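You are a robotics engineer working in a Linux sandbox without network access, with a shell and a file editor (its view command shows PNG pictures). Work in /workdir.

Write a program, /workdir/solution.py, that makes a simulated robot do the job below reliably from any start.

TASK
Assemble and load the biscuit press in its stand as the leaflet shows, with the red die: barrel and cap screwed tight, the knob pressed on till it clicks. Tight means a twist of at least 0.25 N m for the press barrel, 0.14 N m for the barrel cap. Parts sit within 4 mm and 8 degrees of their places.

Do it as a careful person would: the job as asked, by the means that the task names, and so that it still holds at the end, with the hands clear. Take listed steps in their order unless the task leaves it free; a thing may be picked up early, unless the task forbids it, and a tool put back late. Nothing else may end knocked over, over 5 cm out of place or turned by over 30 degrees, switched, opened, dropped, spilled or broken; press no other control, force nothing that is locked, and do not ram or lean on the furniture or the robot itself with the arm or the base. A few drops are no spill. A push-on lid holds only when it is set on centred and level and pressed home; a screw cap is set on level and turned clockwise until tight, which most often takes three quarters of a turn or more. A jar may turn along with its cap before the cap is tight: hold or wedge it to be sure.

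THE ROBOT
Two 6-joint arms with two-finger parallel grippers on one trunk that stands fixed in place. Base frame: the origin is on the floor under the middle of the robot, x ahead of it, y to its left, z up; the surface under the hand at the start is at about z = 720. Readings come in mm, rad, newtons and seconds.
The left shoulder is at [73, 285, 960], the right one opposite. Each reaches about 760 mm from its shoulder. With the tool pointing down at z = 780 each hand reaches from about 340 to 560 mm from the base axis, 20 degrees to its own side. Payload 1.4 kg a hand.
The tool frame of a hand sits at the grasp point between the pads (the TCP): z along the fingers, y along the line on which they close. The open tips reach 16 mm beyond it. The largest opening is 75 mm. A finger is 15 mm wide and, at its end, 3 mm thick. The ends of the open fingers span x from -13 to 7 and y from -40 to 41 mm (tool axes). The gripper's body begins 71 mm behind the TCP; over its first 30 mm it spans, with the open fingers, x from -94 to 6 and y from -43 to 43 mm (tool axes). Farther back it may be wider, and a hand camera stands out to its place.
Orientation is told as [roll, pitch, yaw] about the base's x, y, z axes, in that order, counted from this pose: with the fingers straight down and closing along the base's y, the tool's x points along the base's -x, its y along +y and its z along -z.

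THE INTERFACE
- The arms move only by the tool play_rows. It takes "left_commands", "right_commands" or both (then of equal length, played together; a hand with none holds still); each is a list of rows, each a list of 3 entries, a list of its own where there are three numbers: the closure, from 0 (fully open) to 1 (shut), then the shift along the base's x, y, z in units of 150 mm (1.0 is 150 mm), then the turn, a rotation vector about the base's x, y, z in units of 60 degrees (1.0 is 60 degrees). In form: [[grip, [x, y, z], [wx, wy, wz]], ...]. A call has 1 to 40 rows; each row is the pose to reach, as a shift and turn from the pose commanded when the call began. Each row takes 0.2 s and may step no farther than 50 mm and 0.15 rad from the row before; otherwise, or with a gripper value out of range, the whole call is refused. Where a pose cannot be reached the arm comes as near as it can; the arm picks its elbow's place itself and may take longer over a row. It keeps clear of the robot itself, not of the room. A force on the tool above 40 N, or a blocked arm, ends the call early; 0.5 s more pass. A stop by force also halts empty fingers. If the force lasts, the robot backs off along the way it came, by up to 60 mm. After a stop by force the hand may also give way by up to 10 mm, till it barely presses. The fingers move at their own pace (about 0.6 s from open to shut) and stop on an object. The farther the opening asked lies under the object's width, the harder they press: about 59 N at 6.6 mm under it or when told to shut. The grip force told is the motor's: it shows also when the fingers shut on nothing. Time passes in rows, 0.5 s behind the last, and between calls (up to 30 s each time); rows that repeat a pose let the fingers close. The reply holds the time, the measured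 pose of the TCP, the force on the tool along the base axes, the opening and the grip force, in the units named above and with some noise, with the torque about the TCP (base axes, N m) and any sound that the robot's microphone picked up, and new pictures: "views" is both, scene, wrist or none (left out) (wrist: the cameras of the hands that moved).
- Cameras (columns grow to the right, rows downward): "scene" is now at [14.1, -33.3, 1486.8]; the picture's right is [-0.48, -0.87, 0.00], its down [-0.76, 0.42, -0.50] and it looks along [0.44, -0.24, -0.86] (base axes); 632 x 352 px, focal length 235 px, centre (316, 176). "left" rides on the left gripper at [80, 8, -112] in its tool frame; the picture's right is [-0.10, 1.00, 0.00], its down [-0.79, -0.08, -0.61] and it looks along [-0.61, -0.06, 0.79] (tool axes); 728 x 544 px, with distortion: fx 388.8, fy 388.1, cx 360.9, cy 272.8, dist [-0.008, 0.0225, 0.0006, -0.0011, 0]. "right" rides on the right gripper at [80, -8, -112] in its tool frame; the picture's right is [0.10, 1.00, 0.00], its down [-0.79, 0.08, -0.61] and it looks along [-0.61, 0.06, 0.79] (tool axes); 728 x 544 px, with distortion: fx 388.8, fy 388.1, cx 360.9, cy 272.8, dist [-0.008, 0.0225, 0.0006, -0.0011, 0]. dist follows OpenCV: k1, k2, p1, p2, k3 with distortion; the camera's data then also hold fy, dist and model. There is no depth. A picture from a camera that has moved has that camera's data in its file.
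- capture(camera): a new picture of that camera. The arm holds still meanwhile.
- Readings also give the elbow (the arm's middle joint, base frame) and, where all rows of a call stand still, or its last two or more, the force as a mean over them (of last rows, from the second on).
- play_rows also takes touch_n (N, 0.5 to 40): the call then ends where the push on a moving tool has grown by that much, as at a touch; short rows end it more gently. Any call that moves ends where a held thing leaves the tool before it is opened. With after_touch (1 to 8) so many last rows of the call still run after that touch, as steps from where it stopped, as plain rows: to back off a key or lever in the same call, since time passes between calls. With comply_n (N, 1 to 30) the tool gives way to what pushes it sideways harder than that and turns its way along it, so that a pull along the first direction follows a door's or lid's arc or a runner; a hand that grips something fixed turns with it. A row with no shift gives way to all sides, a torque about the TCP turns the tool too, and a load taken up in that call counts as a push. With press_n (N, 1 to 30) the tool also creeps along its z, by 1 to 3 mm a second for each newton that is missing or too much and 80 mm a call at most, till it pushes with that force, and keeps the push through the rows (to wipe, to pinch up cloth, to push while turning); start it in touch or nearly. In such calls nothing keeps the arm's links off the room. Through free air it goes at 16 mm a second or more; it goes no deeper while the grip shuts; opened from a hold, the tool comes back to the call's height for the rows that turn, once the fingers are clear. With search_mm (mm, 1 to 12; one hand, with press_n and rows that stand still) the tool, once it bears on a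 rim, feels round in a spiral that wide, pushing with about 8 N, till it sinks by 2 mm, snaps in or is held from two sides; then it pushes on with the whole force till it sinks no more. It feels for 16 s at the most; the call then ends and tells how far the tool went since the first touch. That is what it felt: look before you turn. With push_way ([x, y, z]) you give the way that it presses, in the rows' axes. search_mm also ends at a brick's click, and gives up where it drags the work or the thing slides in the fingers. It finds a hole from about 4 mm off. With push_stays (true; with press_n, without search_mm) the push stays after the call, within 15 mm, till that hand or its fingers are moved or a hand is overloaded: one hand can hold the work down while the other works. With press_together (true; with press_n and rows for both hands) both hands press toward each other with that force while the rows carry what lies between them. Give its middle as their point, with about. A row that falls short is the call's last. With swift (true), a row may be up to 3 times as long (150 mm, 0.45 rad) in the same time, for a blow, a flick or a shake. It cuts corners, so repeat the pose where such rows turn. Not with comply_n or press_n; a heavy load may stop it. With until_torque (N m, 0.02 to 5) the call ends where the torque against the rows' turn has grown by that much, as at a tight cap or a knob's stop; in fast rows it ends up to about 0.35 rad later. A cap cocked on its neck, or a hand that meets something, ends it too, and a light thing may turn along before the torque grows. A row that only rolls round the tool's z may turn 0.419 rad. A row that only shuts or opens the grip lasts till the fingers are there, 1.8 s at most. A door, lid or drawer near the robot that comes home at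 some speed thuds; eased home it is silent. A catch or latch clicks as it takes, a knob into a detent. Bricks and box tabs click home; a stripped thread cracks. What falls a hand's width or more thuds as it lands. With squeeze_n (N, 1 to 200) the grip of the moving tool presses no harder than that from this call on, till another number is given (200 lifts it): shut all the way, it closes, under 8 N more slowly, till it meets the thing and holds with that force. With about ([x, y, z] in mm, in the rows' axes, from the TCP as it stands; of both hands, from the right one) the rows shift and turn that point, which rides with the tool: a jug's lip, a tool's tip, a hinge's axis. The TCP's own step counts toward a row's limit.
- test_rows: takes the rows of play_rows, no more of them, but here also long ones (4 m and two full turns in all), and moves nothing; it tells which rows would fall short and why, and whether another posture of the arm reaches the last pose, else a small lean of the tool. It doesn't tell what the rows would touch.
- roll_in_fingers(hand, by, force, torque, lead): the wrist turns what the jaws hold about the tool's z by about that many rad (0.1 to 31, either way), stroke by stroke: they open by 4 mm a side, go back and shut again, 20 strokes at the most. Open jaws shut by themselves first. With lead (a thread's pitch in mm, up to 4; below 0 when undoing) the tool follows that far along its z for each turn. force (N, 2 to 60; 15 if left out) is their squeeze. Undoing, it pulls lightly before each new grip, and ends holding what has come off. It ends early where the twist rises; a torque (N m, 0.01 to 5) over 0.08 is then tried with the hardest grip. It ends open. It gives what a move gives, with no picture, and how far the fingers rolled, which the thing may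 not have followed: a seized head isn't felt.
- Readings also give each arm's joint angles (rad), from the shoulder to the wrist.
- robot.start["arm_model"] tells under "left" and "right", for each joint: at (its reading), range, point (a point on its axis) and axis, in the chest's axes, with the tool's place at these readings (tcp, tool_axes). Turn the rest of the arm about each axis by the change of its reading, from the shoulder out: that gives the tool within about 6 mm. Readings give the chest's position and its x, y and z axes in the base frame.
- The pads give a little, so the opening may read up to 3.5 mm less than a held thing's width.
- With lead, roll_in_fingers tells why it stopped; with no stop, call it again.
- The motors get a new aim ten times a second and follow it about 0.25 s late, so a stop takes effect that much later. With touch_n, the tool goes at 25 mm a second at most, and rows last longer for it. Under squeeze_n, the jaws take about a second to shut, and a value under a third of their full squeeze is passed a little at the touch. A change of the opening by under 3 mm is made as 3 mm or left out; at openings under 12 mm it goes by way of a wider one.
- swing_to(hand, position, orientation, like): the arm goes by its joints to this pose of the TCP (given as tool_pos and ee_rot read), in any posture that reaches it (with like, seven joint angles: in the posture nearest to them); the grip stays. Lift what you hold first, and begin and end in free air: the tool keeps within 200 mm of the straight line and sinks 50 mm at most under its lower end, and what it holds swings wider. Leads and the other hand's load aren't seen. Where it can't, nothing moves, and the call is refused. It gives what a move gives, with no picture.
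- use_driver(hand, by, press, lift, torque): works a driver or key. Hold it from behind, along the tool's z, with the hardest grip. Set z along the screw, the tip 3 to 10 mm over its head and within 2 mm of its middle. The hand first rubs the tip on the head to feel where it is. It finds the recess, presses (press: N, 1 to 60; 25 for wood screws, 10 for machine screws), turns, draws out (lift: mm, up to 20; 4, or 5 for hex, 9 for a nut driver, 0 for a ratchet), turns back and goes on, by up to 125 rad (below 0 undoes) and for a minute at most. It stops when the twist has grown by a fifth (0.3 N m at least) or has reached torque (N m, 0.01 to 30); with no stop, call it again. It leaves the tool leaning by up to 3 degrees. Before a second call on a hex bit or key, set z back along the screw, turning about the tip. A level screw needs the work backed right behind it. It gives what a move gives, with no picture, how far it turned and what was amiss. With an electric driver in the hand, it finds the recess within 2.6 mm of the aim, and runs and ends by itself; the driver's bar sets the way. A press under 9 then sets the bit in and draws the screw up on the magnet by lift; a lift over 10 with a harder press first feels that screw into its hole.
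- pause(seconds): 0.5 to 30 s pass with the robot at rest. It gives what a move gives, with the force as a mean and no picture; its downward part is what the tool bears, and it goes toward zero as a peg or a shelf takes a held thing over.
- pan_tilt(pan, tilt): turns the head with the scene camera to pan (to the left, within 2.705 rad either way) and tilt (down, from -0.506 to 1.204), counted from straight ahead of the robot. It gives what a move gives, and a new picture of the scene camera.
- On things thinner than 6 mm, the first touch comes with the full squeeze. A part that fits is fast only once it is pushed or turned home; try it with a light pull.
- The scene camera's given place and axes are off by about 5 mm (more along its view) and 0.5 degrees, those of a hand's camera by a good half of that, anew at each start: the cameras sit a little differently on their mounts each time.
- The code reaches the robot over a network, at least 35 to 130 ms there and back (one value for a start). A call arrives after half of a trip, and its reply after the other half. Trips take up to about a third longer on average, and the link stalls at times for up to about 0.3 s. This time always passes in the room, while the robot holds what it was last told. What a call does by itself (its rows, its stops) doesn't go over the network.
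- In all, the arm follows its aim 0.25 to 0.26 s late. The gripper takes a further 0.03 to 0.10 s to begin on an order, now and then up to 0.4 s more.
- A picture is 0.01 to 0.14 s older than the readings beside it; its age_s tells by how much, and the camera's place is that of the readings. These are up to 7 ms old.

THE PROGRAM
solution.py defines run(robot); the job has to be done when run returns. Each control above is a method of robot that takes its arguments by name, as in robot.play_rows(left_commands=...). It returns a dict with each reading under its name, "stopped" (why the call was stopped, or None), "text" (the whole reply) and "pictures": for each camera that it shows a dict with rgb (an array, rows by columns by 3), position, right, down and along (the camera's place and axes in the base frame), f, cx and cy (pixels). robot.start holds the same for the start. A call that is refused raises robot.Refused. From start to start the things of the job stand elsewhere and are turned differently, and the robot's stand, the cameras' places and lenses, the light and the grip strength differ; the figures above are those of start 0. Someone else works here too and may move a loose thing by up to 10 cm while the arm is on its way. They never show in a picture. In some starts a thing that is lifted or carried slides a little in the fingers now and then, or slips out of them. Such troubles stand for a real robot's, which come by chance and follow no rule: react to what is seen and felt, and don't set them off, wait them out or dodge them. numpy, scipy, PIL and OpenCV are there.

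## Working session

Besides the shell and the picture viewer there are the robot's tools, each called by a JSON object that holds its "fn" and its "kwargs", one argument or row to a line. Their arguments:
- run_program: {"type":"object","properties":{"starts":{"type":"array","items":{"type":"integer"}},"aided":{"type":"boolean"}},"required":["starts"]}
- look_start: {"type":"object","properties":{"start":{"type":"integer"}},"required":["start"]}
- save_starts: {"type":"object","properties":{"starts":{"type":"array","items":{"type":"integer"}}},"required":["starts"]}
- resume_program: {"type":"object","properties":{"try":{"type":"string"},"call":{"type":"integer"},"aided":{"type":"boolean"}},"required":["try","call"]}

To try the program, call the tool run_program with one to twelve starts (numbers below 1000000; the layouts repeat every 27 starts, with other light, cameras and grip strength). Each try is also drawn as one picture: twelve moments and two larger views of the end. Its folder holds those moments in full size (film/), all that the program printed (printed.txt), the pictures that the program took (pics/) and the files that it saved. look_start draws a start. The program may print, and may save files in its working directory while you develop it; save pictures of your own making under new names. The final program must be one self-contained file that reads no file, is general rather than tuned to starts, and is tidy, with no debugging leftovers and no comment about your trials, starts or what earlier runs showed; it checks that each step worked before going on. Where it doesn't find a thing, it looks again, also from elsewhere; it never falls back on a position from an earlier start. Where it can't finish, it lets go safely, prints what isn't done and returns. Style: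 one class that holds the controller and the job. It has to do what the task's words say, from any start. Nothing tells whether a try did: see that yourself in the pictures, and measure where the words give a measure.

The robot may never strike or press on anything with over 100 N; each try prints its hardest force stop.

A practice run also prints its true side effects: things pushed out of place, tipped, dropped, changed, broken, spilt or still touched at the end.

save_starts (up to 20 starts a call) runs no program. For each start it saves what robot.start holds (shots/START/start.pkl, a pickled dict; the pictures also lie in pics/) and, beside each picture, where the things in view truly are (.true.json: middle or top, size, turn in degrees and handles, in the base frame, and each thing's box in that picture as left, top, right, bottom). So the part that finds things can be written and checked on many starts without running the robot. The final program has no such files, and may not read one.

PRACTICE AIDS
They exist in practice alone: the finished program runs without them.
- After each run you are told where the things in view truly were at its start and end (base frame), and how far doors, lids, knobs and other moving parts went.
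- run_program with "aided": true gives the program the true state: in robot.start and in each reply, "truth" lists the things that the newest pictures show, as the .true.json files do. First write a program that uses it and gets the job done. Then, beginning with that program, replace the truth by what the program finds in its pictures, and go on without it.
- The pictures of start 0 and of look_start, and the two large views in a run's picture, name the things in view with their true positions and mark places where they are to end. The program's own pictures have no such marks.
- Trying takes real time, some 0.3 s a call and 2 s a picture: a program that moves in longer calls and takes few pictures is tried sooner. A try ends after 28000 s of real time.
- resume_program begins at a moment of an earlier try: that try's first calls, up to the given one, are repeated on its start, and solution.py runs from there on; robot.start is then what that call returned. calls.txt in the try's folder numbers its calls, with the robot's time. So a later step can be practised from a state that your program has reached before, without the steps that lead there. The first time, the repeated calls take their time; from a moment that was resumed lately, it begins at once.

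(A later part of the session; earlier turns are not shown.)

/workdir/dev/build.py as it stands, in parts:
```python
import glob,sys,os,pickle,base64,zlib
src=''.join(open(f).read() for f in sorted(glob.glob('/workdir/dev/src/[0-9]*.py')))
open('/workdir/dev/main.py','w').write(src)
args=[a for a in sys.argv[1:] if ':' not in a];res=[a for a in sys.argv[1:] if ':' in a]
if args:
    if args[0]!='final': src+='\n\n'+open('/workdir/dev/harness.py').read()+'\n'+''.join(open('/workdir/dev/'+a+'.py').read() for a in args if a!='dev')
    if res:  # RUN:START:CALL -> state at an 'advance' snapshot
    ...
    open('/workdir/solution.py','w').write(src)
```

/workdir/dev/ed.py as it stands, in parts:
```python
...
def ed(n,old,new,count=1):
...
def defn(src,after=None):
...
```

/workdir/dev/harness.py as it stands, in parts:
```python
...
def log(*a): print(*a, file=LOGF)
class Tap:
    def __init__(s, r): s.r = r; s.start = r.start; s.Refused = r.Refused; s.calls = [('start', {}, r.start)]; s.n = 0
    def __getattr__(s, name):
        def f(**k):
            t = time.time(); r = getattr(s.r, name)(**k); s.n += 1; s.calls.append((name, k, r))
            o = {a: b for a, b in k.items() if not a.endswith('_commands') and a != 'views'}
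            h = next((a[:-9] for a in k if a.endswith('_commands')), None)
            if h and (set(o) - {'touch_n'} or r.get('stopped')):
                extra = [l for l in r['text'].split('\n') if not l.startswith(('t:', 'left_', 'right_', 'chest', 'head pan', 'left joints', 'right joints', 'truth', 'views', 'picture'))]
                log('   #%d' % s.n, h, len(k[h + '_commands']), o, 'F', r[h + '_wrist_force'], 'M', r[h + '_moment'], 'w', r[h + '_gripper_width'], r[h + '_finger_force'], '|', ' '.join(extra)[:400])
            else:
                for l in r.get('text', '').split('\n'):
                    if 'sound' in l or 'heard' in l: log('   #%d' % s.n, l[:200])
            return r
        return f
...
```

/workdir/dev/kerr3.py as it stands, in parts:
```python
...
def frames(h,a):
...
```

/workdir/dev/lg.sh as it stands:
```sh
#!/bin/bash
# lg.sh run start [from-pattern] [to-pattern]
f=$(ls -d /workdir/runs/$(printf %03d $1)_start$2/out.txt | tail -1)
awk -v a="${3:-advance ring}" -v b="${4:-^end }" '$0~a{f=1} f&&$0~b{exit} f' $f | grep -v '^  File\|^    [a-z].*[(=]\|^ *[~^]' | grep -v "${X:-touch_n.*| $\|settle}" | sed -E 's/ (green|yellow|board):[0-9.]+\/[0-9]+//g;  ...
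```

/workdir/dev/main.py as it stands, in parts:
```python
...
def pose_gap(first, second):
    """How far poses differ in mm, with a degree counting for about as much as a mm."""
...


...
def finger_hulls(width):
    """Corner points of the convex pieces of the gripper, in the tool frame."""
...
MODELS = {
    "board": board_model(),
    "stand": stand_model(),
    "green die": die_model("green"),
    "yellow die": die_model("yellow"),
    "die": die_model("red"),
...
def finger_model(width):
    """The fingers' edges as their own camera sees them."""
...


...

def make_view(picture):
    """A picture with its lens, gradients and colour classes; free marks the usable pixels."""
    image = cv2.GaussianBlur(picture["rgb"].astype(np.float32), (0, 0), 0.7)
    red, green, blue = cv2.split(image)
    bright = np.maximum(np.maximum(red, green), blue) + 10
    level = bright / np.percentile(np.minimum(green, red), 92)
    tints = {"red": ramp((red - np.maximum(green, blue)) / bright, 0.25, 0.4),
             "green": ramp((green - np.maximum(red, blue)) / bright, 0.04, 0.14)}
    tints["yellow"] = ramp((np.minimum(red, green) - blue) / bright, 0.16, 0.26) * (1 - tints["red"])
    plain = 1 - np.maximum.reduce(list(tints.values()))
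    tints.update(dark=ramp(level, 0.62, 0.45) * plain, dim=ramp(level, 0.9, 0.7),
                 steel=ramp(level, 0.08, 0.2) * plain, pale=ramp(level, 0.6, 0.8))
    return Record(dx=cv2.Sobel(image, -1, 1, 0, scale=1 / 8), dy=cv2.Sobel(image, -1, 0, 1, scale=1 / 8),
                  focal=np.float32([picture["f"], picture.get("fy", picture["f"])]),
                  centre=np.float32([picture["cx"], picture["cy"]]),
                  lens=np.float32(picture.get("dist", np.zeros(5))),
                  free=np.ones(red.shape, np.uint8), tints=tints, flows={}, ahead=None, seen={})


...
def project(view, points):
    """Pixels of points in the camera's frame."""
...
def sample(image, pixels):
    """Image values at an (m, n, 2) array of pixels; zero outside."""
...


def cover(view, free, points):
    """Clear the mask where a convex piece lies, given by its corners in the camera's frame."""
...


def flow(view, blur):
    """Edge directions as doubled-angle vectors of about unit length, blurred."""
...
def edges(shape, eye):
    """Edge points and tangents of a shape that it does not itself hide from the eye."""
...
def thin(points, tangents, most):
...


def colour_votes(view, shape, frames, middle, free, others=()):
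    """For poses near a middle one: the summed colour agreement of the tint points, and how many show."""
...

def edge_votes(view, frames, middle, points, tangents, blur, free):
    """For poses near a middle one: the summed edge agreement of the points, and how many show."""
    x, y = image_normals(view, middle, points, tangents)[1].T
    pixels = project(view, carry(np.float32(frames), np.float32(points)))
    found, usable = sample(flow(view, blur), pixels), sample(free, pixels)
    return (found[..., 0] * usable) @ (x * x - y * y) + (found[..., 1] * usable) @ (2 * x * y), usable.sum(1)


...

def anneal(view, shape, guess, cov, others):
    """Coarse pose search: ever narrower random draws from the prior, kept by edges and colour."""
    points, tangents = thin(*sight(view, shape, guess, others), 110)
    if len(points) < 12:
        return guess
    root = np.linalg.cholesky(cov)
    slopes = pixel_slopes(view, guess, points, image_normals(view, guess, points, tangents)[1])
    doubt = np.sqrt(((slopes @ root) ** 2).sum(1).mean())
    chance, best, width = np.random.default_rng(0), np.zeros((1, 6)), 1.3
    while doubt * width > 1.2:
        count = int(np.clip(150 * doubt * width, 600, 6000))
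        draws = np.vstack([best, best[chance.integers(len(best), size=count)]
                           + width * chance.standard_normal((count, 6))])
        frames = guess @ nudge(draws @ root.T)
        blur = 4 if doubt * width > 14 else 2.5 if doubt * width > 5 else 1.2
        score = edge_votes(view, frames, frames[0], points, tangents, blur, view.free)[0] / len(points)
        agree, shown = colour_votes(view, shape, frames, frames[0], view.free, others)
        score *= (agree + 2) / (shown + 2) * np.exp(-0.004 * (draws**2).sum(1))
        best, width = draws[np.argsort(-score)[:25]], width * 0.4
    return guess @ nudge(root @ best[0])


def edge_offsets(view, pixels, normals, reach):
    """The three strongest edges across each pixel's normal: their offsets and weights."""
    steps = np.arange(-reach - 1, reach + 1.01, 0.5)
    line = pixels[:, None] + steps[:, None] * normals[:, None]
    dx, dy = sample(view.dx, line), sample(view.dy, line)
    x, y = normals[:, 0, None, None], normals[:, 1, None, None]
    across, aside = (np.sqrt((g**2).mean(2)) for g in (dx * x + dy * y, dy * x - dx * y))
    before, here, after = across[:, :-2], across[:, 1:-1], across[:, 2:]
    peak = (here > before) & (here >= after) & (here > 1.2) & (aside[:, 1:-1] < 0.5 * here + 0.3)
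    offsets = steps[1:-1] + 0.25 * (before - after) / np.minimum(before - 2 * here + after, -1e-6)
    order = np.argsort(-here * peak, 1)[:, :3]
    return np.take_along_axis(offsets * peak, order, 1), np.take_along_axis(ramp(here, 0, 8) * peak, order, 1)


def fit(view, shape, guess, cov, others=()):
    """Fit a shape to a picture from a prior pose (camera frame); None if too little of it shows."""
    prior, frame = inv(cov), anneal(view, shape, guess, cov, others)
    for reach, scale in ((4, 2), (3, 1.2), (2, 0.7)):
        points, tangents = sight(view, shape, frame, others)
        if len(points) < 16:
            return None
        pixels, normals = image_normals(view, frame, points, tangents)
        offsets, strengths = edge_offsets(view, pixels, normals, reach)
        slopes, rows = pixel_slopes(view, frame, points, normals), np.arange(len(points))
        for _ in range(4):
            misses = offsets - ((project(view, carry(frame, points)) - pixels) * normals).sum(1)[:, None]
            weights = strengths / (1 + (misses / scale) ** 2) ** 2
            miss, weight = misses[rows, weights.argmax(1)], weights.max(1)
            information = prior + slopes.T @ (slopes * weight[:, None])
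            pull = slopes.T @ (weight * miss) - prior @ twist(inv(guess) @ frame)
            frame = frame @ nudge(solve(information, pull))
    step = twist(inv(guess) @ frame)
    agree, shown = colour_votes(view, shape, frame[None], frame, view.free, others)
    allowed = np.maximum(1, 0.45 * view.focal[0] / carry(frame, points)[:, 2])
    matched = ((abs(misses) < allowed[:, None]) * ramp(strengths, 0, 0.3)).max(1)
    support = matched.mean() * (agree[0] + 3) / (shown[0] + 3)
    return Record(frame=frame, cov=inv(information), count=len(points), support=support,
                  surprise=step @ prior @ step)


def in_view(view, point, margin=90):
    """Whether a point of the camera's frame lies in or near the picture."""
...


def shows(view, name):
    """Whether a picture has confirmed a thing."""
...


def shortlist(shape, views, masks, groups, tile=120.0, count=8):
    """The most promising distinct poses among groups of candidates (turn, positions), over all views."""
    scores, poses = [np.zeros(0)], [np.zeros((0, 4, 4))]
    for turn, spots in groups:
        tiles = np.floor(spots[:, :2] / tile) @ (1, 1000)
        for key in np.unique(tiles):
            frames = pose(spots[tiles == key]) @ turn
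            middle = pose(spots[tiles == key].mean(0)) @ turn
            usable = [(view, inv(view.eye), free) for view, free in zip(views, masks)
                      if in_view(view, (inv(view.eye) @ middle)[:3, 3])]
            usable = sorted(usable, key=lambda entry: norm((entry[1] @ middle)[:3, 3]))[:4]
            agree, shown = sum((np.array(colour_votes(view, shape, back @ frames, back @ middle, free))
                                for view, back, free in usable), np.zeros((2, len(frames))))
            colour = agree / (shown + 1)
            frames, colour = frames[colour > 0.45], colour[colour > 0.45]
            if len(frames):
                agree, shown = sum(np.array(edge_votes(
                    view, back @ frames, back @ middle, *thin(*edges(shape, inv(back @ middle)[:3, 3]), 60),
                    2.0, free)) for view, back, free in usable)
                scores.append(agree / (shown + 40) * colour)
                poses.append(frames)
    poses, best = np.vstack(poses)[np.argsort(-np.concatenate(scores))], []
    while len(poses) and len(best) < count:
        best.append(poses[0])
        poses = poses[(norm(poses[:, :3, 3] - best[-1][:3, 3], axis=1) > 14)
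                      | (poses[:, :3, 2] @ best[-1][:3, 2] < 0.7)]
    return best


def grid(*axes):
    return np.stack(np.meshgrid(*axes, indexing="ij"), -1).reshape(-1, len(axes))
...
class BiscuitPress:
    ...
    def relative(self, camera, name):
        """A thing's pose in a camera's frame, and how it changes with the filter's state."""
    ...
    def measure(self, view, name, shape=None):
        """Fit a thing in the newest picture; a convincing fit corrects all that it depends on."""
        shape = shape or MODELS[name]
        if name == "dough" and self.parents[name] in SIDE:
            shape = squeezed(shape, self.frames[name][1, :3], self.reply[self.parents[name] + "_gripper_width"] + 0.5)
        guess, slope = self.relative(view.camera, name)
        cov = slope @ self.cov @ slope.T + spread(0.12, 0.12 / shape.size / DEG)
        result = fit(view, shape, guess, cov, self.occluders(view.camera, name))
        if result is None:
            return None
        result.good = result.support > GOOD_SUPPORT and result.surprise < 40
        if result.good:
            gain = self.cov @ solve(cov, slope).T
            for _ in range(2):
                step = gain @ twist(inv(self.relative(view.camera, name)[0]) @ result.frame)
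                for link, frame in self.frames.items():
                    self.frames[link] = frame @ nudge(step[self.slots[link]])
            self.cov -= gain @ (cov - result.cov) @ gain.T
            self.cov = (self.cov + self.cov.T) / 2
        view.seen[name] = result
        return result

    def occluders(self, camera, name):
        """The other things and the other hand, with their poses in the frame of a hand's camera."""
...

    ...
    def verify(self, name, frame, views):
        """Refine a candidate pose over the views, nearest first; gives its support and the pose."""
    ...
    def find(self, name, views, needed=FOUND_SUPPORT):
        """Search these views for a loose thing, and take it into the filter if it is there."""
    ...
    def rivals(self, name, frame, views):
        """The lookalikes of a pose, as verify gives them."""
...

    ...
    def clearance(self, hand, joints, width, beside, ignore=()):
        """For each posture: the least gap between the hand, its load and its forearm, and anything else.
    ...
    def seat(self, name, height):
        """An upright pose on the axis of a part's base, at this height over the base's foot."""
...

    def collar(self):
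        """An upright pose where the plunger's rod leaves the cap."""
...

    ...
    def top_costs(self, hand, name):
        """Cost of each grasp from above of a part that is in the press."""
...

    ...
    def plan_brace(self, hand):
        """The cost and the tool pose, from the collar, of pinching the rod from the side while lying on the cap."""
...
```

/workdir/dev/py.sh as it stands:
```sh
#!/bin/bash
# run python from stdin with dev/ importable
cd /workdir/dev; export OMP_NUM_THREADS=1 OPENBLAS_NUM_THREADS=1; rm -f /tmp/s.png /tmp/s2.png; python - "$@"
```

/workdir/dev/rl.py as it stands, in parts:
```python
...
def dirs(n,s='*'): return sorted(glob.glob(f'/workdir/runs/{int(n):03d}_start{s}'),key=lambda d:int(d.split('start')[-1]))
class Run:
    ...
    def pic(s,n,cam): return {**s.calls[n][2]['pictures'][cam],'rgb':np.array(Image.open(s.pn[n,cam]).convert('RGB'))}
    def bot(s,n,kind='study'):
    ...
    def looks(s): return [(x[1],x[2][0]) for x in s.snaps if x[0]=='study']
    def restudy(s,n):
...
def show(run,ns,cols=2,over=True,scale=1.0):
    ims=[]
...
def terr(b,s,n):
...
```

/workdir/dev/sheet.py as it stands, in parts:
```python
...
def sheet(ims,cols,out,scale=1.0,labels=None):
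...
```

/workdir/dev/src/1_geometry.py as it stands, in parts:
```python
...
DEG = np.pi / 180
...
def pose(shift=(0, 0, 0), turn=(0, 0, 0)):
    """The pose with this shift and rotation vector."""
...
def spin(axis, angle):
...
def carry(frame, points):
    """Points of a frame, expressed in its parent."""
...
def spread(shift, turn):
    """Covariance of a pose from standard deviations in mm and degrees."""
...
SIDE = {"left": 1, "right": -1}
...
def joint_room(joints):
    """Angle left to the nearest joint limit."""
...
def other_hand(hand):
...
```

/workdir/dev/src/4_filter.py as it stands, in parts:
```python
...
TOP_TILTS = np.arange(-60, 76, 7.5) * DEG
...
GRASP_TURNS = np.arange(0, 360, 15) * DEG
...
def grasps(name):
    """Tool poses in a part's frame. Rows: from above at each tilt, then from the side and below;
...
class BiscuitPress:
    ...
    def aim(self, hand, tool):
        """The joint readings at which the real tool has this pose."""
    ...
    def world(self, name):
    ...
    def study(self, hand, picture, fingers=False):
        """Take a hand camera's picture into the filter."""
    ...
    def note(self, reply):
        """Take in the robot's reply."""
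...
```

View /tmp/s.png

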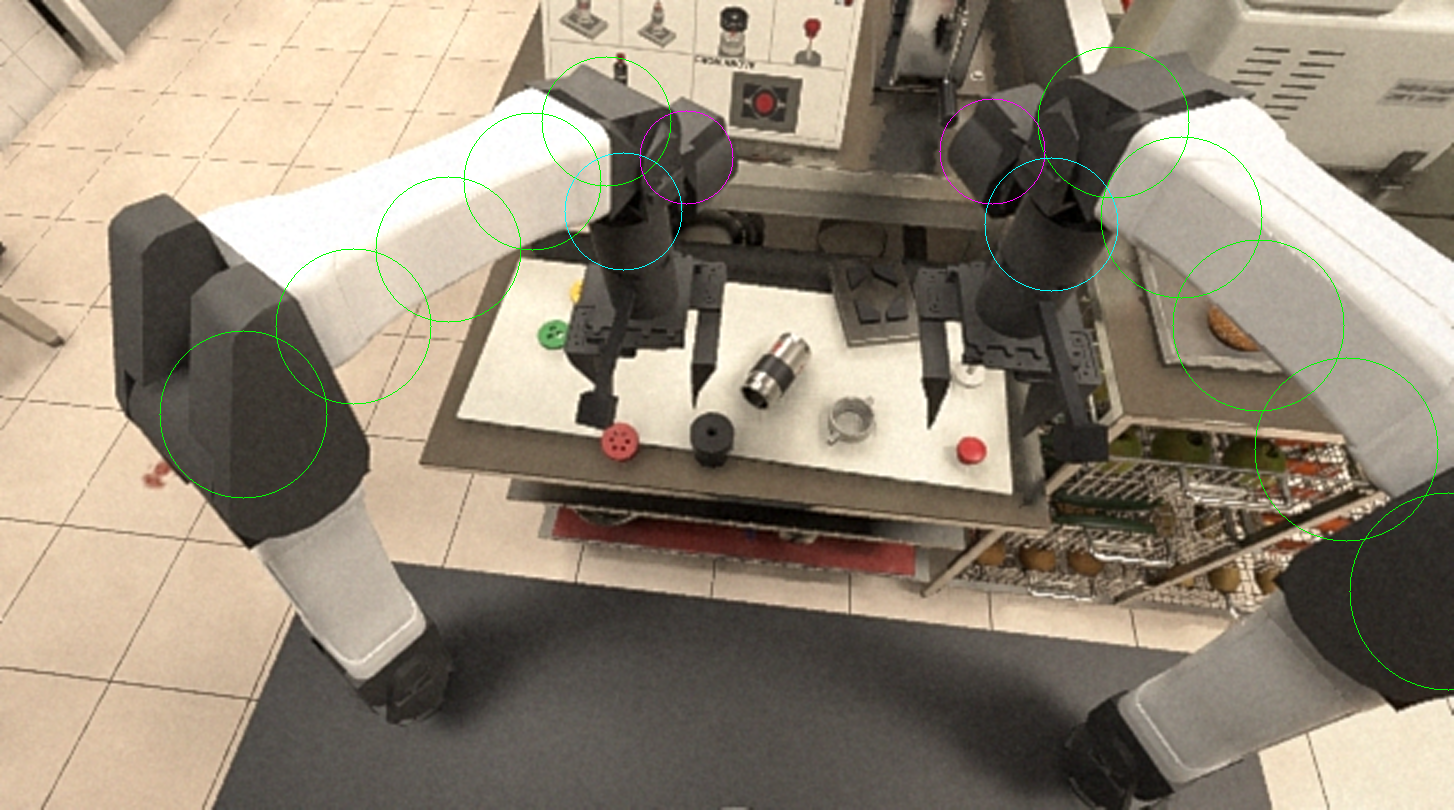

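```bash
cd /workdir/dev; W=150 ./lg.sh 24 10 "advance barrel" | grep -v look; ./py.sh <<'E'
from rl import *
r=Run(24,10)
L=[n for n,h in r.looks() if n>112];print(L)
views=[]
for n in L:
    b,v=r.restudy(n);v.n=n;views.append(v)
B=b.world('board');Bt=pose((455,0,730),Z*-90*DEG)
f=inv(Bt)@pose((659,-268,747))@spin(Z,20*DEG)@spin(Y,-90*DEG)@pose(-MODELS['barrel'].centre);print(f[:3,3])
for v in views:
    c=inv(v.eye)@f;p=carry(c,MODELS['barrel'].centre[None])[0]
    if in_view(v,p,0):
        o=[]
        for g in (c,c@MODELS['barrel'].lookalikes[0]):
            x=fit(v,MODELS['barrel'],g,spread(4,4));o.append(x and (round(x.support,2),x.count))
        print(v.n,project(v,p).round(),p[2].round(),o)
print(b.verify('barrel',f,views)[0],[x[0] for x in b.rivals('barrel',f,views)])
ims=[]
for v in views:
    c=inv(v.eye)@f;p=carry(c,MODELS['barrel'].centre[None])[0]
    if in_view(v,p,0):
        u=project(v,p).astype(int);im=np.pad(r.pic(v.n,v.camera[0])['rgb'],((120,120),(120,120),(0,0)))[u[1]:u[1]+240,u[0]:u[0]+240];ims.append(np.ascontiguousarray(im[::-1,::-1]))
sheet(ims[:12],6,'/tmp/s.png',1.0,range(12))
E
```

```text
#100 t211 advance barrel
#100 t211 plan barrel -> R{hand=right cost=3.61 spots=()} 0.4s
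#100 t211 pick barrel R{hand=right cost=3.61 spots=()}
#103 t223 advance barrel
#103 t223 locate barrel
#108 t234 find barrel 2 views 0.55 -> False 2.3s
#122 t264 find barrel 8 views 0.40 -> False 13.0s
#136 t306 find barrel 14 views 0.40 -> False 10.5s
#150 t348 find barrel 20 views 0.40 -> False 11.5s
#150 t348 withdraw
[113, 115, 118, 120, 122, 125, 127, 129, 132, 134, 136, 139, 141, 143, 146, 148, 150]
[251.  250.8  17. ]
113 [177. 393.] 636.0 [None, None]
120 [209. 304.] 482.0 [None, None]
122 [395. 331.] 519.0 [(np.float64(0.81), 351), (np.float64(0.67), 350)]
125 [101. 262.] 458.0 [(np.float64(0.74), 364), (np.float64(0.41), 364)]
134 [167. 176.] 357.0 [(np.float64(0.81), 355), (np.float64(0.6), 355)]
136 [317. 284.] 443.0 [(np.float64(0.8), 355), (np.float64(0.62), 355)]
139 [530. 365.] 615.0 [None, None]
141 [400. 426.] 729.0 [None, None]
143 [195. 457.] 729.0 [None, None]
146 [133. 345.] 503.0 [(np.float64(0.95), 73), (np.float64(0.93), 73)]
148 [319. 360.] 564.0 [(np.float64(0.65), 355), (np.float64(0.52), 355)]
150 [526. 309.] 508.0 [(np.float64(0.77), 151), (np.float64(0.5), 155)]
0.0 [0.0, 0.0]
```

View /tmp/s.png

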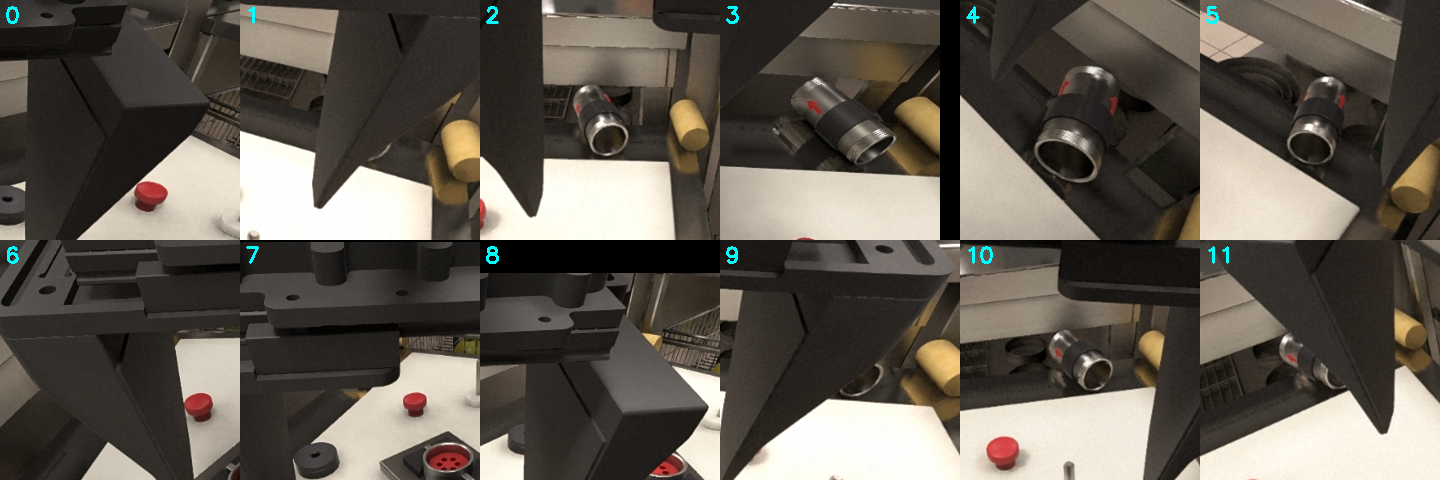

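```bash
cd /workdir/dev; ./py.sh <<'E'
from rl import *
import re,collections
r=Run(24,6);b,_=r.bot(427,'advance')
for h in SIDE:
    c=b.top_costs(h,'knob');print(h,b.plan_brace(other_hand(h))[0].round(1),[(int(round(t/DEG)),float(x.round(1))) for t,x in zip(TOP_TILTS,c.min(1)) if np.isfinite(x)])
for d in dirs(24)+dirs(20):
    seq=collections.defaultdict(list)
    for l in open(d+'/out.txt'):
        if ' look ' in l:
            for m in re.finditer(r'(!?)(\w+):([\d.]+)/(\d+)',l): seq[m[2]].append((l.split()[0],float(m[3]),bool(m[1])))
    print(d[-11:],{k:' '.join('%s:%.2f'%(n,s) for n,s,bad in v if s<0.25)[:100] for k,v in seq.items() if any(s<0.25 for _,s,_ in v) and k not in ('left','right')})
E
```

```text
left 0.9 []
right 0.7 [(60, 8.8), (68, 3.8)]
/024_start0 {'barrel': '#34:0.18 #36:0.06 #39:0.14 #43:0.13 #50:0.08 #62:0.10 #64:0.11 #74:0.11 #76:0.19', 'cap': '#127:0.19 #212:0.13 #216:0.11 #237:0.20 #241:0.21'}
/024_start5 {}
/024_start6 {'barrel': '#86:0.11'}
024_start10 {'dough': '#103:0.02 #106:0.03 #108:0.03 #111:0.00 #118:0.01 #122:0.03 #125:0.03 #132:0.05 #134:0.01 #136:0.02 ', 'barrel': '#100:0.01 #103:0.06'}
024_start15 {'ring': '#234:0.18'}
024_start17 {'barrel': '#59:0.03 #61:0.07 #63:0.07 #69:0.02 #85:0.13'}
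024_start18 {}
024_start22 {'cap': '#248:0.18', 'barrel': '#48:0.14 #58:0.02 #68:0.11 #70:0.03 #73:0.02 #83:0.03 #86:0.06 #409:0.23', 'plunger': '#86:0.22', 'knob': '#64:0.19'}
/020_start3 {'yellow': '#86:0.13', 'die': '#55:0.02', 'barrel': '#36:0.09 #39:0.12 #44:0.15 #51:0.03 #60:0.10 #72:0.13 #75:0.10 #84:0.04 #86:0.03', 'cap': '#104:0.24', 'plunger': '#125:0.21'}
/020_start5 {'barrel': '#111:0.10'}
/020_start8 {'plunger': '#232:0.24', 'barrel': '#40:0.21', 'dough': '#60:0.20 #77:0.04 #80:0.03 #82:0.06 #84:0.08 #90:0.06 #93:0.03 #96:0.02 #101:0.01 #106:0.01 #111:0.0'}
020_start13 {'barrel': '#51:0.23 #55:0.10'}
020_start26 {'barrel': '#114:0.15'}
```

```bash
cd /workdir/dev; sed -n 114,122p src/2_models.py; ./py.sh <<'E'
from rl import *
r=Run(24,6);b,_=r.bot(427,'advance')
beside=b.aim('left',b.collar()@b.plan_brace('left')[1]),9
print(b.world('board')[:3,3],b.seat('knob',63)[:3,3])
for row in (12,13,14,15,16,17):
  for h in (63,96):
    T=b.seat('knob',h)@grasps('knob')[row];J=b.aim('right',T);ok=joint_room(J)>0.0
    g=b.clearance('right',J,60,beside,['knob']);g2=b.clearance('right',J,60,(b.joints['left'],75),['knob'])
    print(int(TOP_TILTS[row]/DEG),h,[(int(t/DEG),int(c),int(d),float(round(e,2))) for t,c,d,e in zip(GRASP_TURNS[ok],g[ok],g2[ok],J[ok,2])][:9])
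E
```

```text
# The counters behind and to the right of the work table, and what stands on them, in the board's frame.
SURROUNDINGS = model(hulls=[prism(rectangle(-900, 900, 235, 900), -300, 145),
                            prism(rectangle(-900, 900, 285, 900), 0, 420),
                            prism(rectangle(397, 900, -120, 900), 100, 145),
                            prism(rectangle(410, 900, -120, 900), -300, 145),
                            prism(rectangle(460, 900, -120, 900), 0, 220)])

# The robot's own table and, round the z axis, the foot of an arm.
[505.4  43.  730. ] [ 628.4 -142.3  906.9]
29 63 []
29 96 []
37 63 [(0, -1, 24, 0.81), (14, -1, 24, 0.79), (29, 3, 24, 0.62), (345, 1, 24, 0.71)]
37 96 [(0, 16, 43, 0.58), (14, 15, 43, 0.54), (345, 16, 43, 0.38)]
45 63 [(0, -5, 24, 1.16), (14, -3, 24, 1.14), (29, 1, 24, 1.02), (45, 3, 24, 0.74), (330, -27, 24, 0.89), (345, -3, 24, 1.08)]
45 96 [(0, 14, 43, 1.03), (14, 13, 43, 1.01), (29, 16, 43, 0.87), (45, 17, 43, 0.47), (330, 3, 43, 0.71), (345, 10, 43, 0.95)]
52 63 [(0, -10, 24, 1.4), (14, -7, 24, 1.38), (29, 0, 24, 1.27), (45, 3, 24, 1.04), (59, 4, 24, 0.44), (315, -50, 24, 0.8), (330, -26, 24, 1.16), (345, -9, 24, 1.33)]
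52 96 [(0, 11, 43, 1.31), (14, 11, 43, 1.29), (29, 11, 43, 1.17), (45, 15, 43, 0.91), (315, -17, 43, 0.6), (330, -16, 43, 1.04), (345, 8, 43, 1.23)]
59 63 [(0, -16, 24, 1.6), (14, -13, 24, 1.58), (29, 0, 24, 1.47), (45, 3, 24, 1.26), (59, 4, 24, 0.81), (315, -47, 24, 1.05), (330, -26, 24, 1.37), (345, -16, 24, 1.53)]
59 96 [(0, 6, 43, 1.52), (14, 6, 43, 1.5), (29, 7, 43, 1.39), (45, 14, 43, 1.16), (59, 24, 43, 0.62), (315, -37, 43, 0.93), (330, -26, 43, 1.28), (345, 6, 43, 1.45)]
67 63 [(0, -26, 24, 1.76), (14, -12, 24, 1.74), (29, 0, 24, 1.64), (45, 3, 24, 1.43), (59, 3, 24, 1.03), (300, -27, 24, 0.46), (315, -45, 24, 1.24), (330, -27, 24, 1.53), (345, -25, 24, 1.69)]
67 96 [(0, 0, 43, 1.7), (14, 0, 43, 1.68), (29, 6, 43, 1.57), (45, 10, 43, 1.36), (59, 24, 43, 0.92), (315, -51, 43, 1.16), (330, -27, 43, 1.47), (345, 0, 43, 1.63)]
```

```bash
cd /workdir/dev; grep -n "flows\|\.tints\[\|view\.dx\|flow(" src/*.py *.py | grep -v "^main.py\|^vis.py" | cut -c1-170; cat t_find.py; cat > t_mem.py <<'E'
from rl import *
import resource
def rss(): return resource.getrusage(resource.RUSAGE_SELF).ru_maxrss//1024
r=Run(24,10);L=[n for n,h in r.looks()][:10]+[n for n,h in r.looks() if n>112][:10]
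r.snaps=[x for x in r.snaps if x[1] in L];print('base',rss())
views=[];t=time.time()
for n in L: b,v=r.restudy(n);views.append(v)
print('views',len(views),rss(),time.time()-t);t=time.time();b.lost|={'dough','barrel'}
print(b.find('barrel',views[10:]+views[:0]),b.frames['barrel'][:3,3],rss(),time.time()-t);t=time.time()
print(b.find('cap',views),b.frames['cap'][:3,3],rss(),time.time()-t)
E
OMP_NUM_THREADS=1 python t_mem.py
```

```text
src/3_vision.py:24:                  free=np.ones(red.shape, np.uint8), tints=tints, flows={}, ahead=None, seen={})
src/3_vision.py:55:def flow(view, blur):
src/3_vision.py:57:    if blur not in view.flows:
src/3_vision.py:59:            view.flows[blur] = cv2.GaussianBlur(flow(view, 0), (0, 0), blur)
src/3_vision.py:61:            xx, yy, xy = (view.dx**2).mean(2), (view.dy**2).mean(2), (view.dx * view.dy).mean(2)
src/3_vision.py:63:            view.flows[blur] = np.dstack([(xx - yy) * weight, 2 * xy * weight])
src/3_vision.py:64:    return view.flows[blur]
src/3_vision.py:123:            agree += (sample(view.tints[tint], pixels) * usable).sum(1)
src/3_vision.py:132:    found, usable = sample(flow(view, blur), pixels), sample(free, pixels)
src/3_vision.py:170:    dx, dy = sample(view.dx, line), sample(view.dy, line)
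src/4_filter.py:220:        view.ahead, view.flows = mount[0] - (0, 0, 0, 10), {}
src/8_job.py:276:        return sample(view.tints["yellow"] * view.free, project(view, mouth)[None]).mean() > 0.4
from t_rel import *
for d in [d for n in sys.argv[1].split(',') for d in dirs(n)]:
    if len(sys.argv)>2 and d.split('start')[-1] not in sys.argv[2].split(','): continue
    r=Run(d);L=r.looks()[:10];b,_=r.bot(L[0][0]);b.lost=set();b.sounds=[];views=[];prev=L[0][0]
    for n,h in L:
        for i in range(prev,n+1): b.note(r.calls[i][2])
        prev=n;views.append(b.study(h,r.pic(n,h),r.bot(n)[1][1]))
    out=[];t=time.time();V=BiscuitPress.verify
    for name in MODELS:
        if name in b.frames: continue
        sc=[];b.verify=lambda *a:(sc.append(V(b,*a)),sc[-1])[1]
        ok=b.find(name,views)
        sc.sort(key=lambda x:-x[0]);c=lambda f:carry(f,MODELS[name].centre[None])[0]
        second=next((x[0] for x in sc if norm(c(x[1])-c(sc[0][1]))>8 or x[1][:3,2]@sc[0][1][:3,2]<0 or name=='ring' and abs(x[1][:3,0]@sc[0][1][:3,0])<.98),0)
        e=terr(b,r.start,name) if ok else None
        flip=ok and name=='barrel' and np.cos(np.arctan2(*b.world(name)[1::-1,2])-truth(r.start%27)[TN[name]]['yaw']*DEG)
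        out.append('%s %.2f/%.2f'%(name.replace(' die','')[:3],sc[0][0] if sc else 0,second)+(' MISSING' if not ok else ' BAD %s %.0f'%e if norm(e[0])>5 or abs(e[1])>6 else '')+(' dir%.0f'%flip if flip else ''))
    print(d.split('/')[-1],'%.0fs'%(time.time()-t),' | '.join(out),flush=True)
base 119
views 20 647 2.838261842727661
True [251.7 250.8  16.6] 928 8.502044200897217
True [-12.8  93.3  -0.3] 928 0.8341035842895508
```

```bash
cd /workdir/dev; ./py.sh <<'E'
from ed import *
ed(3,'''def make_view(picture):
    """A picture with its lens, gradients and colour classes; free marks the usable pixels."""
    image = cv2.GaussianBlur(picture["rgb"].astype(np.float32), (0, 0), 0.7)
    red, green, blue = cv2.split(image)
''','''def smooth(rgb):
    return cv2.GaussianBlur(np.float32(rgb), (0, 0), 0.7)


def gradients(view):
    image = smooth(view.rgb)
    return cv2.Sobel(image, -1, 1, 0, scale=1 / 8), cv2.Sobel(image, -1, 0, 1, scale=1 / 8)


def make_view(picture):
    """A picture with its lens and its colour classes (0 to 255); free marks the usable pixels."""
    red, green, blue = cv2.split(smooth(picture["rgb"]))
''')
ed(3,'''    return Record(dx=cv2.Sobel(image, -1, 1, 0, scale=1 / 8), dy=cv2.Sobel(image, -1, 0, 1, scale=1 / 8),
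''','''    return Record(rgb=picture["rgb"], tints={name: np.uint8(255 * tint) for name, tint in tints.items()},
''')
ed(3,"np.uint8), tints=tints, flows={}, ahead=None","np.uint8), flow=None, ahead=None")
defn('''def flow(view, blur):
    """Edge directions as doubled-angle vectors of about unit length, blurred."""
    if view.flow is None:
        dx, dy = gradients(view)
        xx, yy, xy = (cv2.transform(pair, np.full((1, 3), 1 / 3)) for pair in (dx * dx, dy * dy, dx * dy))
        weight = view.free / (xx + yy + 6 + cv2.GaussianBlur(xx + yy, (0, 0), 3))
        view.flow = np.float16(np.dstack([(xx - yy) * weight, 2 * xy * weight]))
    return cv2.GaussianBlur(np.float32(view.flow), (0, 0), blur)
''')
ed(3,"agree += (sample(view.tints[tint], pixels) * usable).sum(1)","agree += (sample(view.tints[tint], pixels) * usable).sum(1) / 255")
ed(3,"def edge_votes(view, frames, middle, points, tangents, blur, free):","def edge_votes(view, frames, middle, points, tangents, field, free):")
ed(3,"sample(flow(view, blur), pixels), sample(free","sample(field, pixels), sample(free")
ed(3,'''        blur = 4 if doubt * width > 14 else 2.5 if doubt * width > 5 else 1.2
        score = edge_votes(view, frames, frames[0], points, tangents, blur, view.free)''','''        field = flow(view, 4 if doubt * width > 14 else 2.5 if doubt * width > 5 else 1.2)
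        score = edge_votes(view, frames, frames[0], points, tangents, field, view.free)''')
ed(3,"def edge_offsets(view, pixels, normals, reach):","def edge_offsets(slopes, pixels, normals, reach):")
ed(3,"    dx, dy = sample(view.dx, line), sample(view.dy, line)","    dx, dy = (sample(image, line) for image in slopes)")
ed(3,"def edge_offsets(slopes, pixels","def edge_offsets(contrast, pixels")
ed(3,"for image in slopes)","for image in contrast)")
ed(3,'''    prior, frame = inv(cov), anneal(view, shape, guess, cov, others)
''','''    prior, frame, contrast = inv(cov), anneal(view, shape, guess, cov, others), gradients(view)
''')
ed(3,"edge_offsets(view, pixels, normals, reach)","edge_offsets(contrast, pixels, normals, reach)")
defn('''def shortlist(shape, views, masks, groups, tile=120.0, count=8):
    """The most promising distinct poses among groups of candidates (turn, positions), over all views."""
    sources = [(view, inv(view.eye), flow(view, 2.0), free) for view, free in zip(views, masks)]
    scores, poses = [np.zeros(0)], [np.zeros((0, 4, 4))]
    for turn, spots in groups:
        tiles = np.floor(spots[:, :2] / tile) @ (1, 1000)
        for key in np.unique(tiles):
            frames = pose(spots[tiles == key]) @ turn
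            middle = pose(spots[tiles == key].mean(0)) @ turn
            usable = [source for source in sources if in_view(source[0], (source[1] @ middle)[:3, 3])]
            usable = sorted(usable, key=lambda source: norm((source[1] @ middle)[:3, 3]))[:4]
            agree, shown = sum((np.array(colour_votes(view, shape, back @ frames, back @ middle, free))
                                for view, back, _, free in usable), np.zeros((2, len(frames))))
            colour = agree / (shown + 1)
            frames, colour = frames[colour > 0.45], colour[colour > 0.45]
            if len(frames):
                agree, shown = sum(np.array(edge_votes(
                    view, back @ frames, back @ middle, *thin(*edges(shape, inv(back @ middle)[:3, 3]), 60),
                    field, free)) for view, back, field, free in usable)
                score = agree / (shown + 40) * colour
                kept = np.argsort(score)[-40:]
                scores.append(score[kept])
                poses.append(frames[kept])
    poses, best = np.vstack(poses)[np.argsort(-np.concatenate(scores))], []
    while len(poses) and len(best) < count:
        best.append(poses[0])
        poses = poses[(norm(poses[:, :3, 3] - best[-1][:3, 3], axis=1) > 14)
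                      | (poses[:, :3, 2] @ best[-1][:3, 2] < 0.7)]
    return best
''')
ed(4,"view.ahead, view.flows = mount[0] - (0, 0, 0, 10), {}","view.ahead, view.flow = mount[0] - (0, 0, 0, 10), None")
ed(8,"project(view, mouth)[None]).mean() > 0.4","project(view, mouth)[None]).mean() > 100")
E
sed -i 's/s.calls.append((name, k, r))/s.calls.append((name, k, slim(r)))/; s/^class Tap:/def slim(r): return {**r, "pictures": {c: {a: x for a, x in p.items() if a != "rgb"} for c, p in (r.get("pictures") or {}).items()}}\nclass Tap:/' harness.py
python build.py; OMP_NUM_THREADS=1 python t_mem.py; OMP_NUM_THREADS=1 python t_find.py 24 0,6,15,17,22
```

```text
base 119
views 20 262 2.676309823989868
True [251.7 250.8  16.6] 347 8.26880168914795
True [-12.8  93.3  -0.3] 347 1.1708486080169678
024_start0 25s gre 0.86/0.00 | yel 0.90/0.35 | die 0.76/0.27 | kno 0.82/0.23 | dou 0.87/0.21 | cap 0.69/0.47 | bar 0.76/0.42 dir-1 | rin 0.80/0.67 | plu 0.73/0.29
024_start6 89s gre 0.77/0.00 BAD [14.1  3.1 -0.1] 0 | yel 0.75/0.26 BAD [14.2  1.7 -0.1] 0 | die 0.63/0.62 BAD [12.   7.9 -8. ] -4 | kno 0.50/0.36 BAD [ 3.3 -7.   0.2] 0 | dou 0.59/0.40 BAD [ 4.9 -4.5 -0.1] 0 | cap 0.65/0.64 BAD [-221.5  -33.4   11.3] 73 | bar 0.39/0.32 MISSING | rin 0.57/0.55 BAD [-295.1  225.6   -9.8] 40 | plu 0.61/0.50 BAD [-597.4 -192.4  -29.4] 107
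024_start15 38s gre 0.81/0.00 | yel 0.88/0.34 | die 0.80/0.28 | kno 0.80/0.00 | dou 0.84/0.18 | cap 0.80/0.57 | bar 0.79/0.46 dir-1 | rin 0.73/0.63 | plu 0.63/0.39
024_start17 44s gre 0.84/0.00 | yel 0.88/0.34 | die 0.82/0.24 | kno 0.79/0.17 | dou 0.84/0.72 | cap 0.83/0.60 | bar 0.70/0.43 dir-1 | rin 0.74/0.58 | plu 0.64/0.31
024_start22 26s gre 0.75/0.00 | yel 0.88/0.29 | die 0.86/0.29 | kno 0.74/0.58 | dou 0.87/0.32 | cap 0.67/0.38 | bar 0.74/0.37 dir-1 | rin 0.74/0.59 | plu 0.76/0.17
```

```bash
cd /workdir/dev; sed -n 1,24p /workdir/runs/024_start6/out.txt | cut -c1-120; W=130 X='touch_n.*| $\|squeeze_n\|bear\|look\|until_t\|wind\|advance' ./lg.sh 24 6 "advance ring" "advance knob" | head -50
```

```text
#0 t0 survey
#3 t6 find stand 1 views -> True 2.0s
   #5 look left left:0.93/1 stand:0.68/2 board:0.80/0
   #7 look left left:0.85/0 stand:0.72/1 board:0.61/0
   #9 look left stand:0.84/1 board:0.89/5
   #11 look left stand:0.81/1 board:0.81/4
   #13 look left board:0.84/0
   #16 look right right:0.89/17 stand:0.83/5 board:0.84/2
   #18 look right right:0.76/0 stand:0.78/4 board:0.78/1
   #20 look right stand:0.72/3 board:0.79/13
   #22 look right stand:0.76/2 board:0.81/3
   #24 look right stand:0.48/4 board:0.96/9
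#24 t49 find green die 10 views -> True 1.9s
#24 t49 find yellow die 10 views -> True 2.2s
#24 t49 find die 10 views -> True 2.5s
#24 t49 find knob 10 views -> True 65.1s
#24 t49 find dough 10 views -> True 2.5s
#24 t49 find cap 10 views -> True 2.6s
#24 t49 find barrel 10 views -> True 193.8s
#24 t49 find ring 10 views -> True 31.2s
#24 t49 find plunger 10 views -> True 3.7s
#24 t49 advance ring
#24 t49 plan ring -> R{hand=right cost=3.59 spots=()} 1.1s
#24 t49 pick ring R{hand=right cost=3.59 spots=()}
#24 t49 plan ring -> R{hand=right cost=3.59 spots=()} 1.1s
#24 t49 pick ring R{hand=right cost=3.59 spots=()}
#35 t73 insert right ring
#47 t100 enter right ring 0.00 28 -> True 16.6s
#51 t106 check_seat right ring 16 0.00
   in_place ring True xy [-0.3  0. ] h 16.6 lean 0.1 st[637 -131 744 y-167 t0] ri[637 -131 758 y14 t0]
#52 t107 plan die -> R{hand=right cost=4.59 spots=()} 0.3s
#52 t107 pick die R{hand=right cost=4.59 spots=()}
#63 t133 insert right die
#79 t174 enter right die 3.93 24.30 -> True 29.9s
#83 t180 check_seat right die 5 3.93
   in_place die True xy [ 0.1 -0.1] h 4.6 lean 0.1 st[637 -131 744 y-167 t0] di[637 -130 754 y33 t0]
#84 t181 plan barrel -> R{hand=right cost=3.28 spots=()} 0.2s
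#84 t181 pick barrel R{hand=right cost=3.28 spots=()}
#86 t189 locate barrel
#91 t203 find barrel 2 views 0.55 -> True 2.9s
#91 t203 plan barrel -> R{hand=right cost=3.42 spots=()} 0.3s
#91 t203 pick barrel R{hand=right cost=3.42 spots=()}
#101 t228 insert right barrel
#112 t260 enter right barrel 3.14 24.30 -> True 15.7s
#116 t265 check_seat right barrel 20.50 3.14
   in_place barrel True xy [-0.2 -0.5] h 20.7 lean 0.2 st[637 -131 744 y-167 t0] ba[637 -131 816 y-92 t0]
#117 t266 screw barrel
#217 t575 tighten right barrel -> True 30.3s
#220 t580 check_seat right barrel 13.06
   in_place barrel True xy [ 0.  -0.1] h 13.3 lean 0.2 st[638 -131 744 y-168 t0] ba[638 -130 809 y100 t0]
#221 t581 plan dough -> R{hand=right cost=4.01 spots=()} 0.2s
#221 t581 pick dough R{hand=right cost=4.01 spots=()}
#233 t603 insert right dough
#247 t635 enter right dough 3.14 100 -> True 19.0s
#251 t643 check_seat right dough 0 3.14
   in_place dough True xy [ 0.3 -0.1] h -0.0 lean 0.1 st[638 -131 744 y-168 t0] do[639 -130 794 y71 t0]
#252 t644 plan plunger -> R{hand=right cost=2.91 spots=()} 0.2s
#252 t644 pick plunger R{hand=right cost=2.91 spots=()}
#262 t665 insert right plunger
#273 t694 enter right plunger 6.02 100 -> True 14.6s
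#279 t705 check_seat right plunger 70 6.02
   in_place plunger True xy [-0.2  0. ] h 70.8 lean 0.5 st[638 -131 744 y-168 t0] pl[639 -130 863 y154 t1]
#280 t706 plan cap -> R{hand=right cost=3.72 spots=()} 0.3s
#280 t706 pick cap R{hand=right cost=3.72 spots=()}
#291 t728 insert right cap
#298 t747 enter right cap 3.14 120 -> True 7.9s
#300 t751 enter right cap 3.14 100 -> True 6.4s
#304 t756 check_seat right cap 95.50 3.14
   in_place cap True xy [0.2 0.4] h 95.8 lean 0.4 st[638 -131 744 y-168 t0] ca[638 -130 864 y80 t0]
#305 t757 screw cap
#411 t1086 tighten right cap -> True 53.3s
#414 t1091 check_seat right cap 87.39
   in_place cap True xy [0.3 0.1] h 88.4 lean 0.4 st[639 -131 744 y-168 t0] ca[639 -131 857 y-103 t0]
```

```bash
cd /workdir/dev; ./py.sh <<'E'
from t_rel import *
r=Run(24,6);L=r.looks()[:10];b,_=r.bot(L[0][0]);b.lost=set();b.sounds=[];views=[];prev=L[0][0]
for n,h in L:
    for i in range(prev,n+1): b.note(r.calls[i][2])
    prev=n;v=b.study(h,r.pic(n,h),r.bot(n)[1][1]);b2,(_,eye)=r.bot(n,'studied')
    print(n,h,'elbow %.2f'%b.joints[h][2],' '.join('%s%s:%.2f/%.0f(%d)' % ('' if x.good else '!', k, x.support, x.surprise,x.count) for k, x in v.seen.items()),(v.eye-eye)[:3,3],terr(b,6,'stand')[0],terr(b2,6,'stand')[0], np.sqrt(np.diag(v.doubt))[:3])
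show(r,[16,24],2)
E
```

```text
5 left elbow 1.19 left:0.93/1(136) stand:0.44/5(470) board:0.79/4(55) [ 16.2  16.4 -11.2] [ 5.8 -6.9  0. ] [-2.8  0.8 -0. ] [1.7 1.4 1.1]
7 left elbow 1.23 left:0.84/0(136) !stand:0.33/6(442) board:0.59/6(49) [ 17.5  15.8 -12.1] [ 5.8 -7.   0.1] [-2.6  0.7 -0. ] [1.9 1.3 1. ]
9 left elbow 1.51 stand:0.70/9(307) board:0.56/10(164) [10.   9.1 -8.6] [ 6.3 -7.6  0.2] [-2.   0.9 -0.1] [1.2 0.4 0.6]
11 left elbow 1.71 stand:0.72/11(266) !board:0.25/6(178) [ 8.1  8.5 -7.2] [ 5.6 -7.3  0.1] [-1.2  0.8 -0.1] [1.5 0.8 0.7]
13 left elbow 1.67 !board:0.57/45(146) [ 8.6  8.5 -7.3] [ 5.6 -7.3  0.1] [-1.2  0.8 -0.1] [2.5 2.  1.1]
16 right elbow 1.07 right:0.89/17(136) stand:0.83/6(477) !board:0.33/0(57) [ 7.9 -6.6  0.9] [ 5.6 -7.2  0.1] [-1.2  0.9 -0.2] [1.  1.  0.9]
18 right elbow 0.95 right:0.78/0(136) stand:0.76/3(477) !board:0.08/0(75) [ 7.6 -7.2  1.4] [ 5.5 -7.2  0.1] [-1.   0.8 -0.2] [1.  0.9 1. ]
20 right elbow 1.21 stand:0.72/1(477) board:0.39/33(168) [ 2.1 -7.6  1.5] [ 5.6 -6.2 -0.1] [-0.9  1.1 -0.4] [0.8 0.4 0.4]
22 right elbow 1.63 stand:0.76/2(298) !board:0.28/3(209) [ 1.  -9.4  1.2] [ 5.5 -6.2 -0.1] [-0.6  1.3 -0.5] [0.8 0.7 0.8]
24 right elbow 1.81 stand:0.49/4(277) !board:0.31/13(176) [  0.2 -10.9   1.3] [ 5.5 -6.2 -0.1] [-0.4  1.4 -0.6] [0.9 0.9 1. ]
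```

```bash
cd /workdir/dev; ./py.sh <<'E'
from ed import *
ed(3,"def anneal(view, shape, guess, cov, others):","def anneal(view, shape, guess, cov, others, chance):")
ed(3,"    chance, best, width = np.random.default_rng(0), np.zeros((1, 6)), 1.3\n","    best, width = np.zeros((1, 6)), 1.3\n")
ed(3,'''def fit(view, shape, guess, cov, others=()):
    """Fit a shape to a picture from a prior pose (camera frame); None if too little of it shows."""
    prior, frame, contrast = inv(cov), anneal(view, shape, guess, cov, others), gradients(view)
''','''def refine(view, shape, frame, guess, cov, others):
    """Pull a pose onto the picture's edges, against a prior; None if too little of the shape shows."""
    prior, contrast = inv(cov), gradients(view)
''')
defn('''def fit(view, shape, guess, cov, others=(), tries=1):
    """Fit a shape to a picture from a prior pose (camera frame); a doubtful search is tried again."""
    results = []
    for _ in range(tries):
        start = anneal(view, shape, guess, cov, others, view.chance)
        results += filter(None, [refine(view, shape, start, guess, cov, others)])
        if np.allclose(start, guess) or results and results[-1].support > 0.75:
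            break
    return max(results, key=lambda result: result.support - result.surprise / 200, default=None)
''',after='refine')
ed(3,"flow=None, ahead=None, seen={})","flow=None, ahead=None, seen={},\n                  chance=np.random.default_rng(0))")
ed(4,"result = fit(view, shape, guess, cov, self.occluders(view.camera, name))","result = fit(view, shape, guess, cov, self.occluders(view.camera, name), 8 if name == \"stand\" else 3)")
E
python build.py; cat > t_first.py <<'E'
from rl import *
import main
seen=set()
for d in [d for n in (24,20,17,16,15,12,11,10) for d in dirs(n)][int(sys.argv[1])::2]:
    try: r=Run(d)
    except Exception: continue
    if r.start in seen: continue
    seen.add(r.start);L=r.looks();o=[]
    for n,h in (L[0],L[5]):
        b,_=r.bot(n);b.lost=set();v=make_view(r.pic(n,h));v.camera=(h,'camera');w=b.reply[h+'_gripper_width'];b.measure(v,h,finger_model(w))
        for piece in finger_hulls(w): cover(v,v.free,carry(inv(b.frames[h,'camera']),piece))
        v.flow=None
        g,sl=b.relative(v.camera,'stand');cov=sl@b.cov@sl.T;t=time.time()
        R=[fit(v,MODELS['stand'],g,cov) for _ in range(10)];best=max(R,key=lambda x:x.support)
        ok=[pose_gap(x.frame,best.frame)<2.5 for x in R]
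        o.append('%d/10 best %.2f/%.0f wrong %.2f %.1fs'%(sum(ok),best.support,best.surprise,max([x.support for x,k in zip(R,ok) if not k],default=0),(time.time()-t)/10))
    print(d[-11:],' | '.join(o),flush=True)
E
export OMP_NUM_THREADS=1; python t_first.py 0 & python t_first.py 1; wait
```

```text
024_start10 8/10 best 0.86/1 wrong 0.83 0.1s | 10/10 best 0.63/2 wrong 0.00 0.1s
/024_start0 10/10 best 0.74/7 wrong 0.00 0.1s | 4/10 best 0.87/10 wrong 0.81 0.1s
024_start17 10/10 best 0.96/6 wrong 0.00 0.1s | 10/10 best 0.81/3 wrong 0.00 0.1s
/024_start6 10/10 best 0.69/2 wrong 0.00 0.1s | 10/10 best 0.84/5 wrong 0.00 0.1s
024_start22 10/10 best 0.78/5 wrong 0.00 0.1s | 10/10 best 0.85/5 wrong 0.00 0.1s
024_start15 10/10 best 0.88/4 wrong 0.00 0.1s | 5/10 best 0.70/14 wrong 0.64 0.1s
/020_start5 10/10 best 0.80/7 wrong 0.00 0.1s | 10/10 best 0.92/2 wrong 0.00 0.1s
/020_start3 10/10 best 0.78/1 wrong 0.00 0.1s | 8/10 best 0.81/1 wrong 0.78 0.1s
020_start13 10/10 best 0.76/1 wrong 0.00 0.1s | 7/10 best 0.68/10 wrong 0.65 0.1s
/020_start8 10/10 best 0.85/1 wrong 0.00 0.1s | 4/10 best 0.61/2 wrong 0.57 0.1s
/017_start3 10/10 best 0.78/1 wrong 0.00 0.1s | 5/10 best 0.81/1 wrong 0.79 0.1s
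020_start26 9/10 best 0.74/4 wrong 0.65 0.1s | 9/10 best 0.79/1 wrong 0.72 0.1s
/015_start6 10/10 best 0.69/2 wrong 0.00 0.1s | 10/10 best 0.82/6 wrong 0.00 0.1s
/012_start4 10/10 best 0.76/4 wrong 0.00 0.1s | 8/10 best 0.74/14 wrong 0.71 0.1s
015_start26 4/10 best 0.70/4 wrong 0.61 0.1s | 10/10 best 0.77/1 wrong 0.00 0.1s
012_start24 10/10 best 0.70/0 wrong 0.00 0.1s | 9/10 best 0.81/1 wrong 0.68 0.1s
/010_start1 10/10 best 0.73/2 wrong 0.00 0.1s | 10/10 best 0.58/3 wrong 0.00 0.1s
010_start12 10/10 best 0.84/1 wrong 0.00 0.1s | 10/10 best 0.86/4 wrong 0.00 0.1sTraceback (most recent call last):
  File "/workdir/dev/t_first.py", line 9, in <module>
    for n,h in (L[0],L[5]):
                ~^^^
IndexError: list index out of range
```

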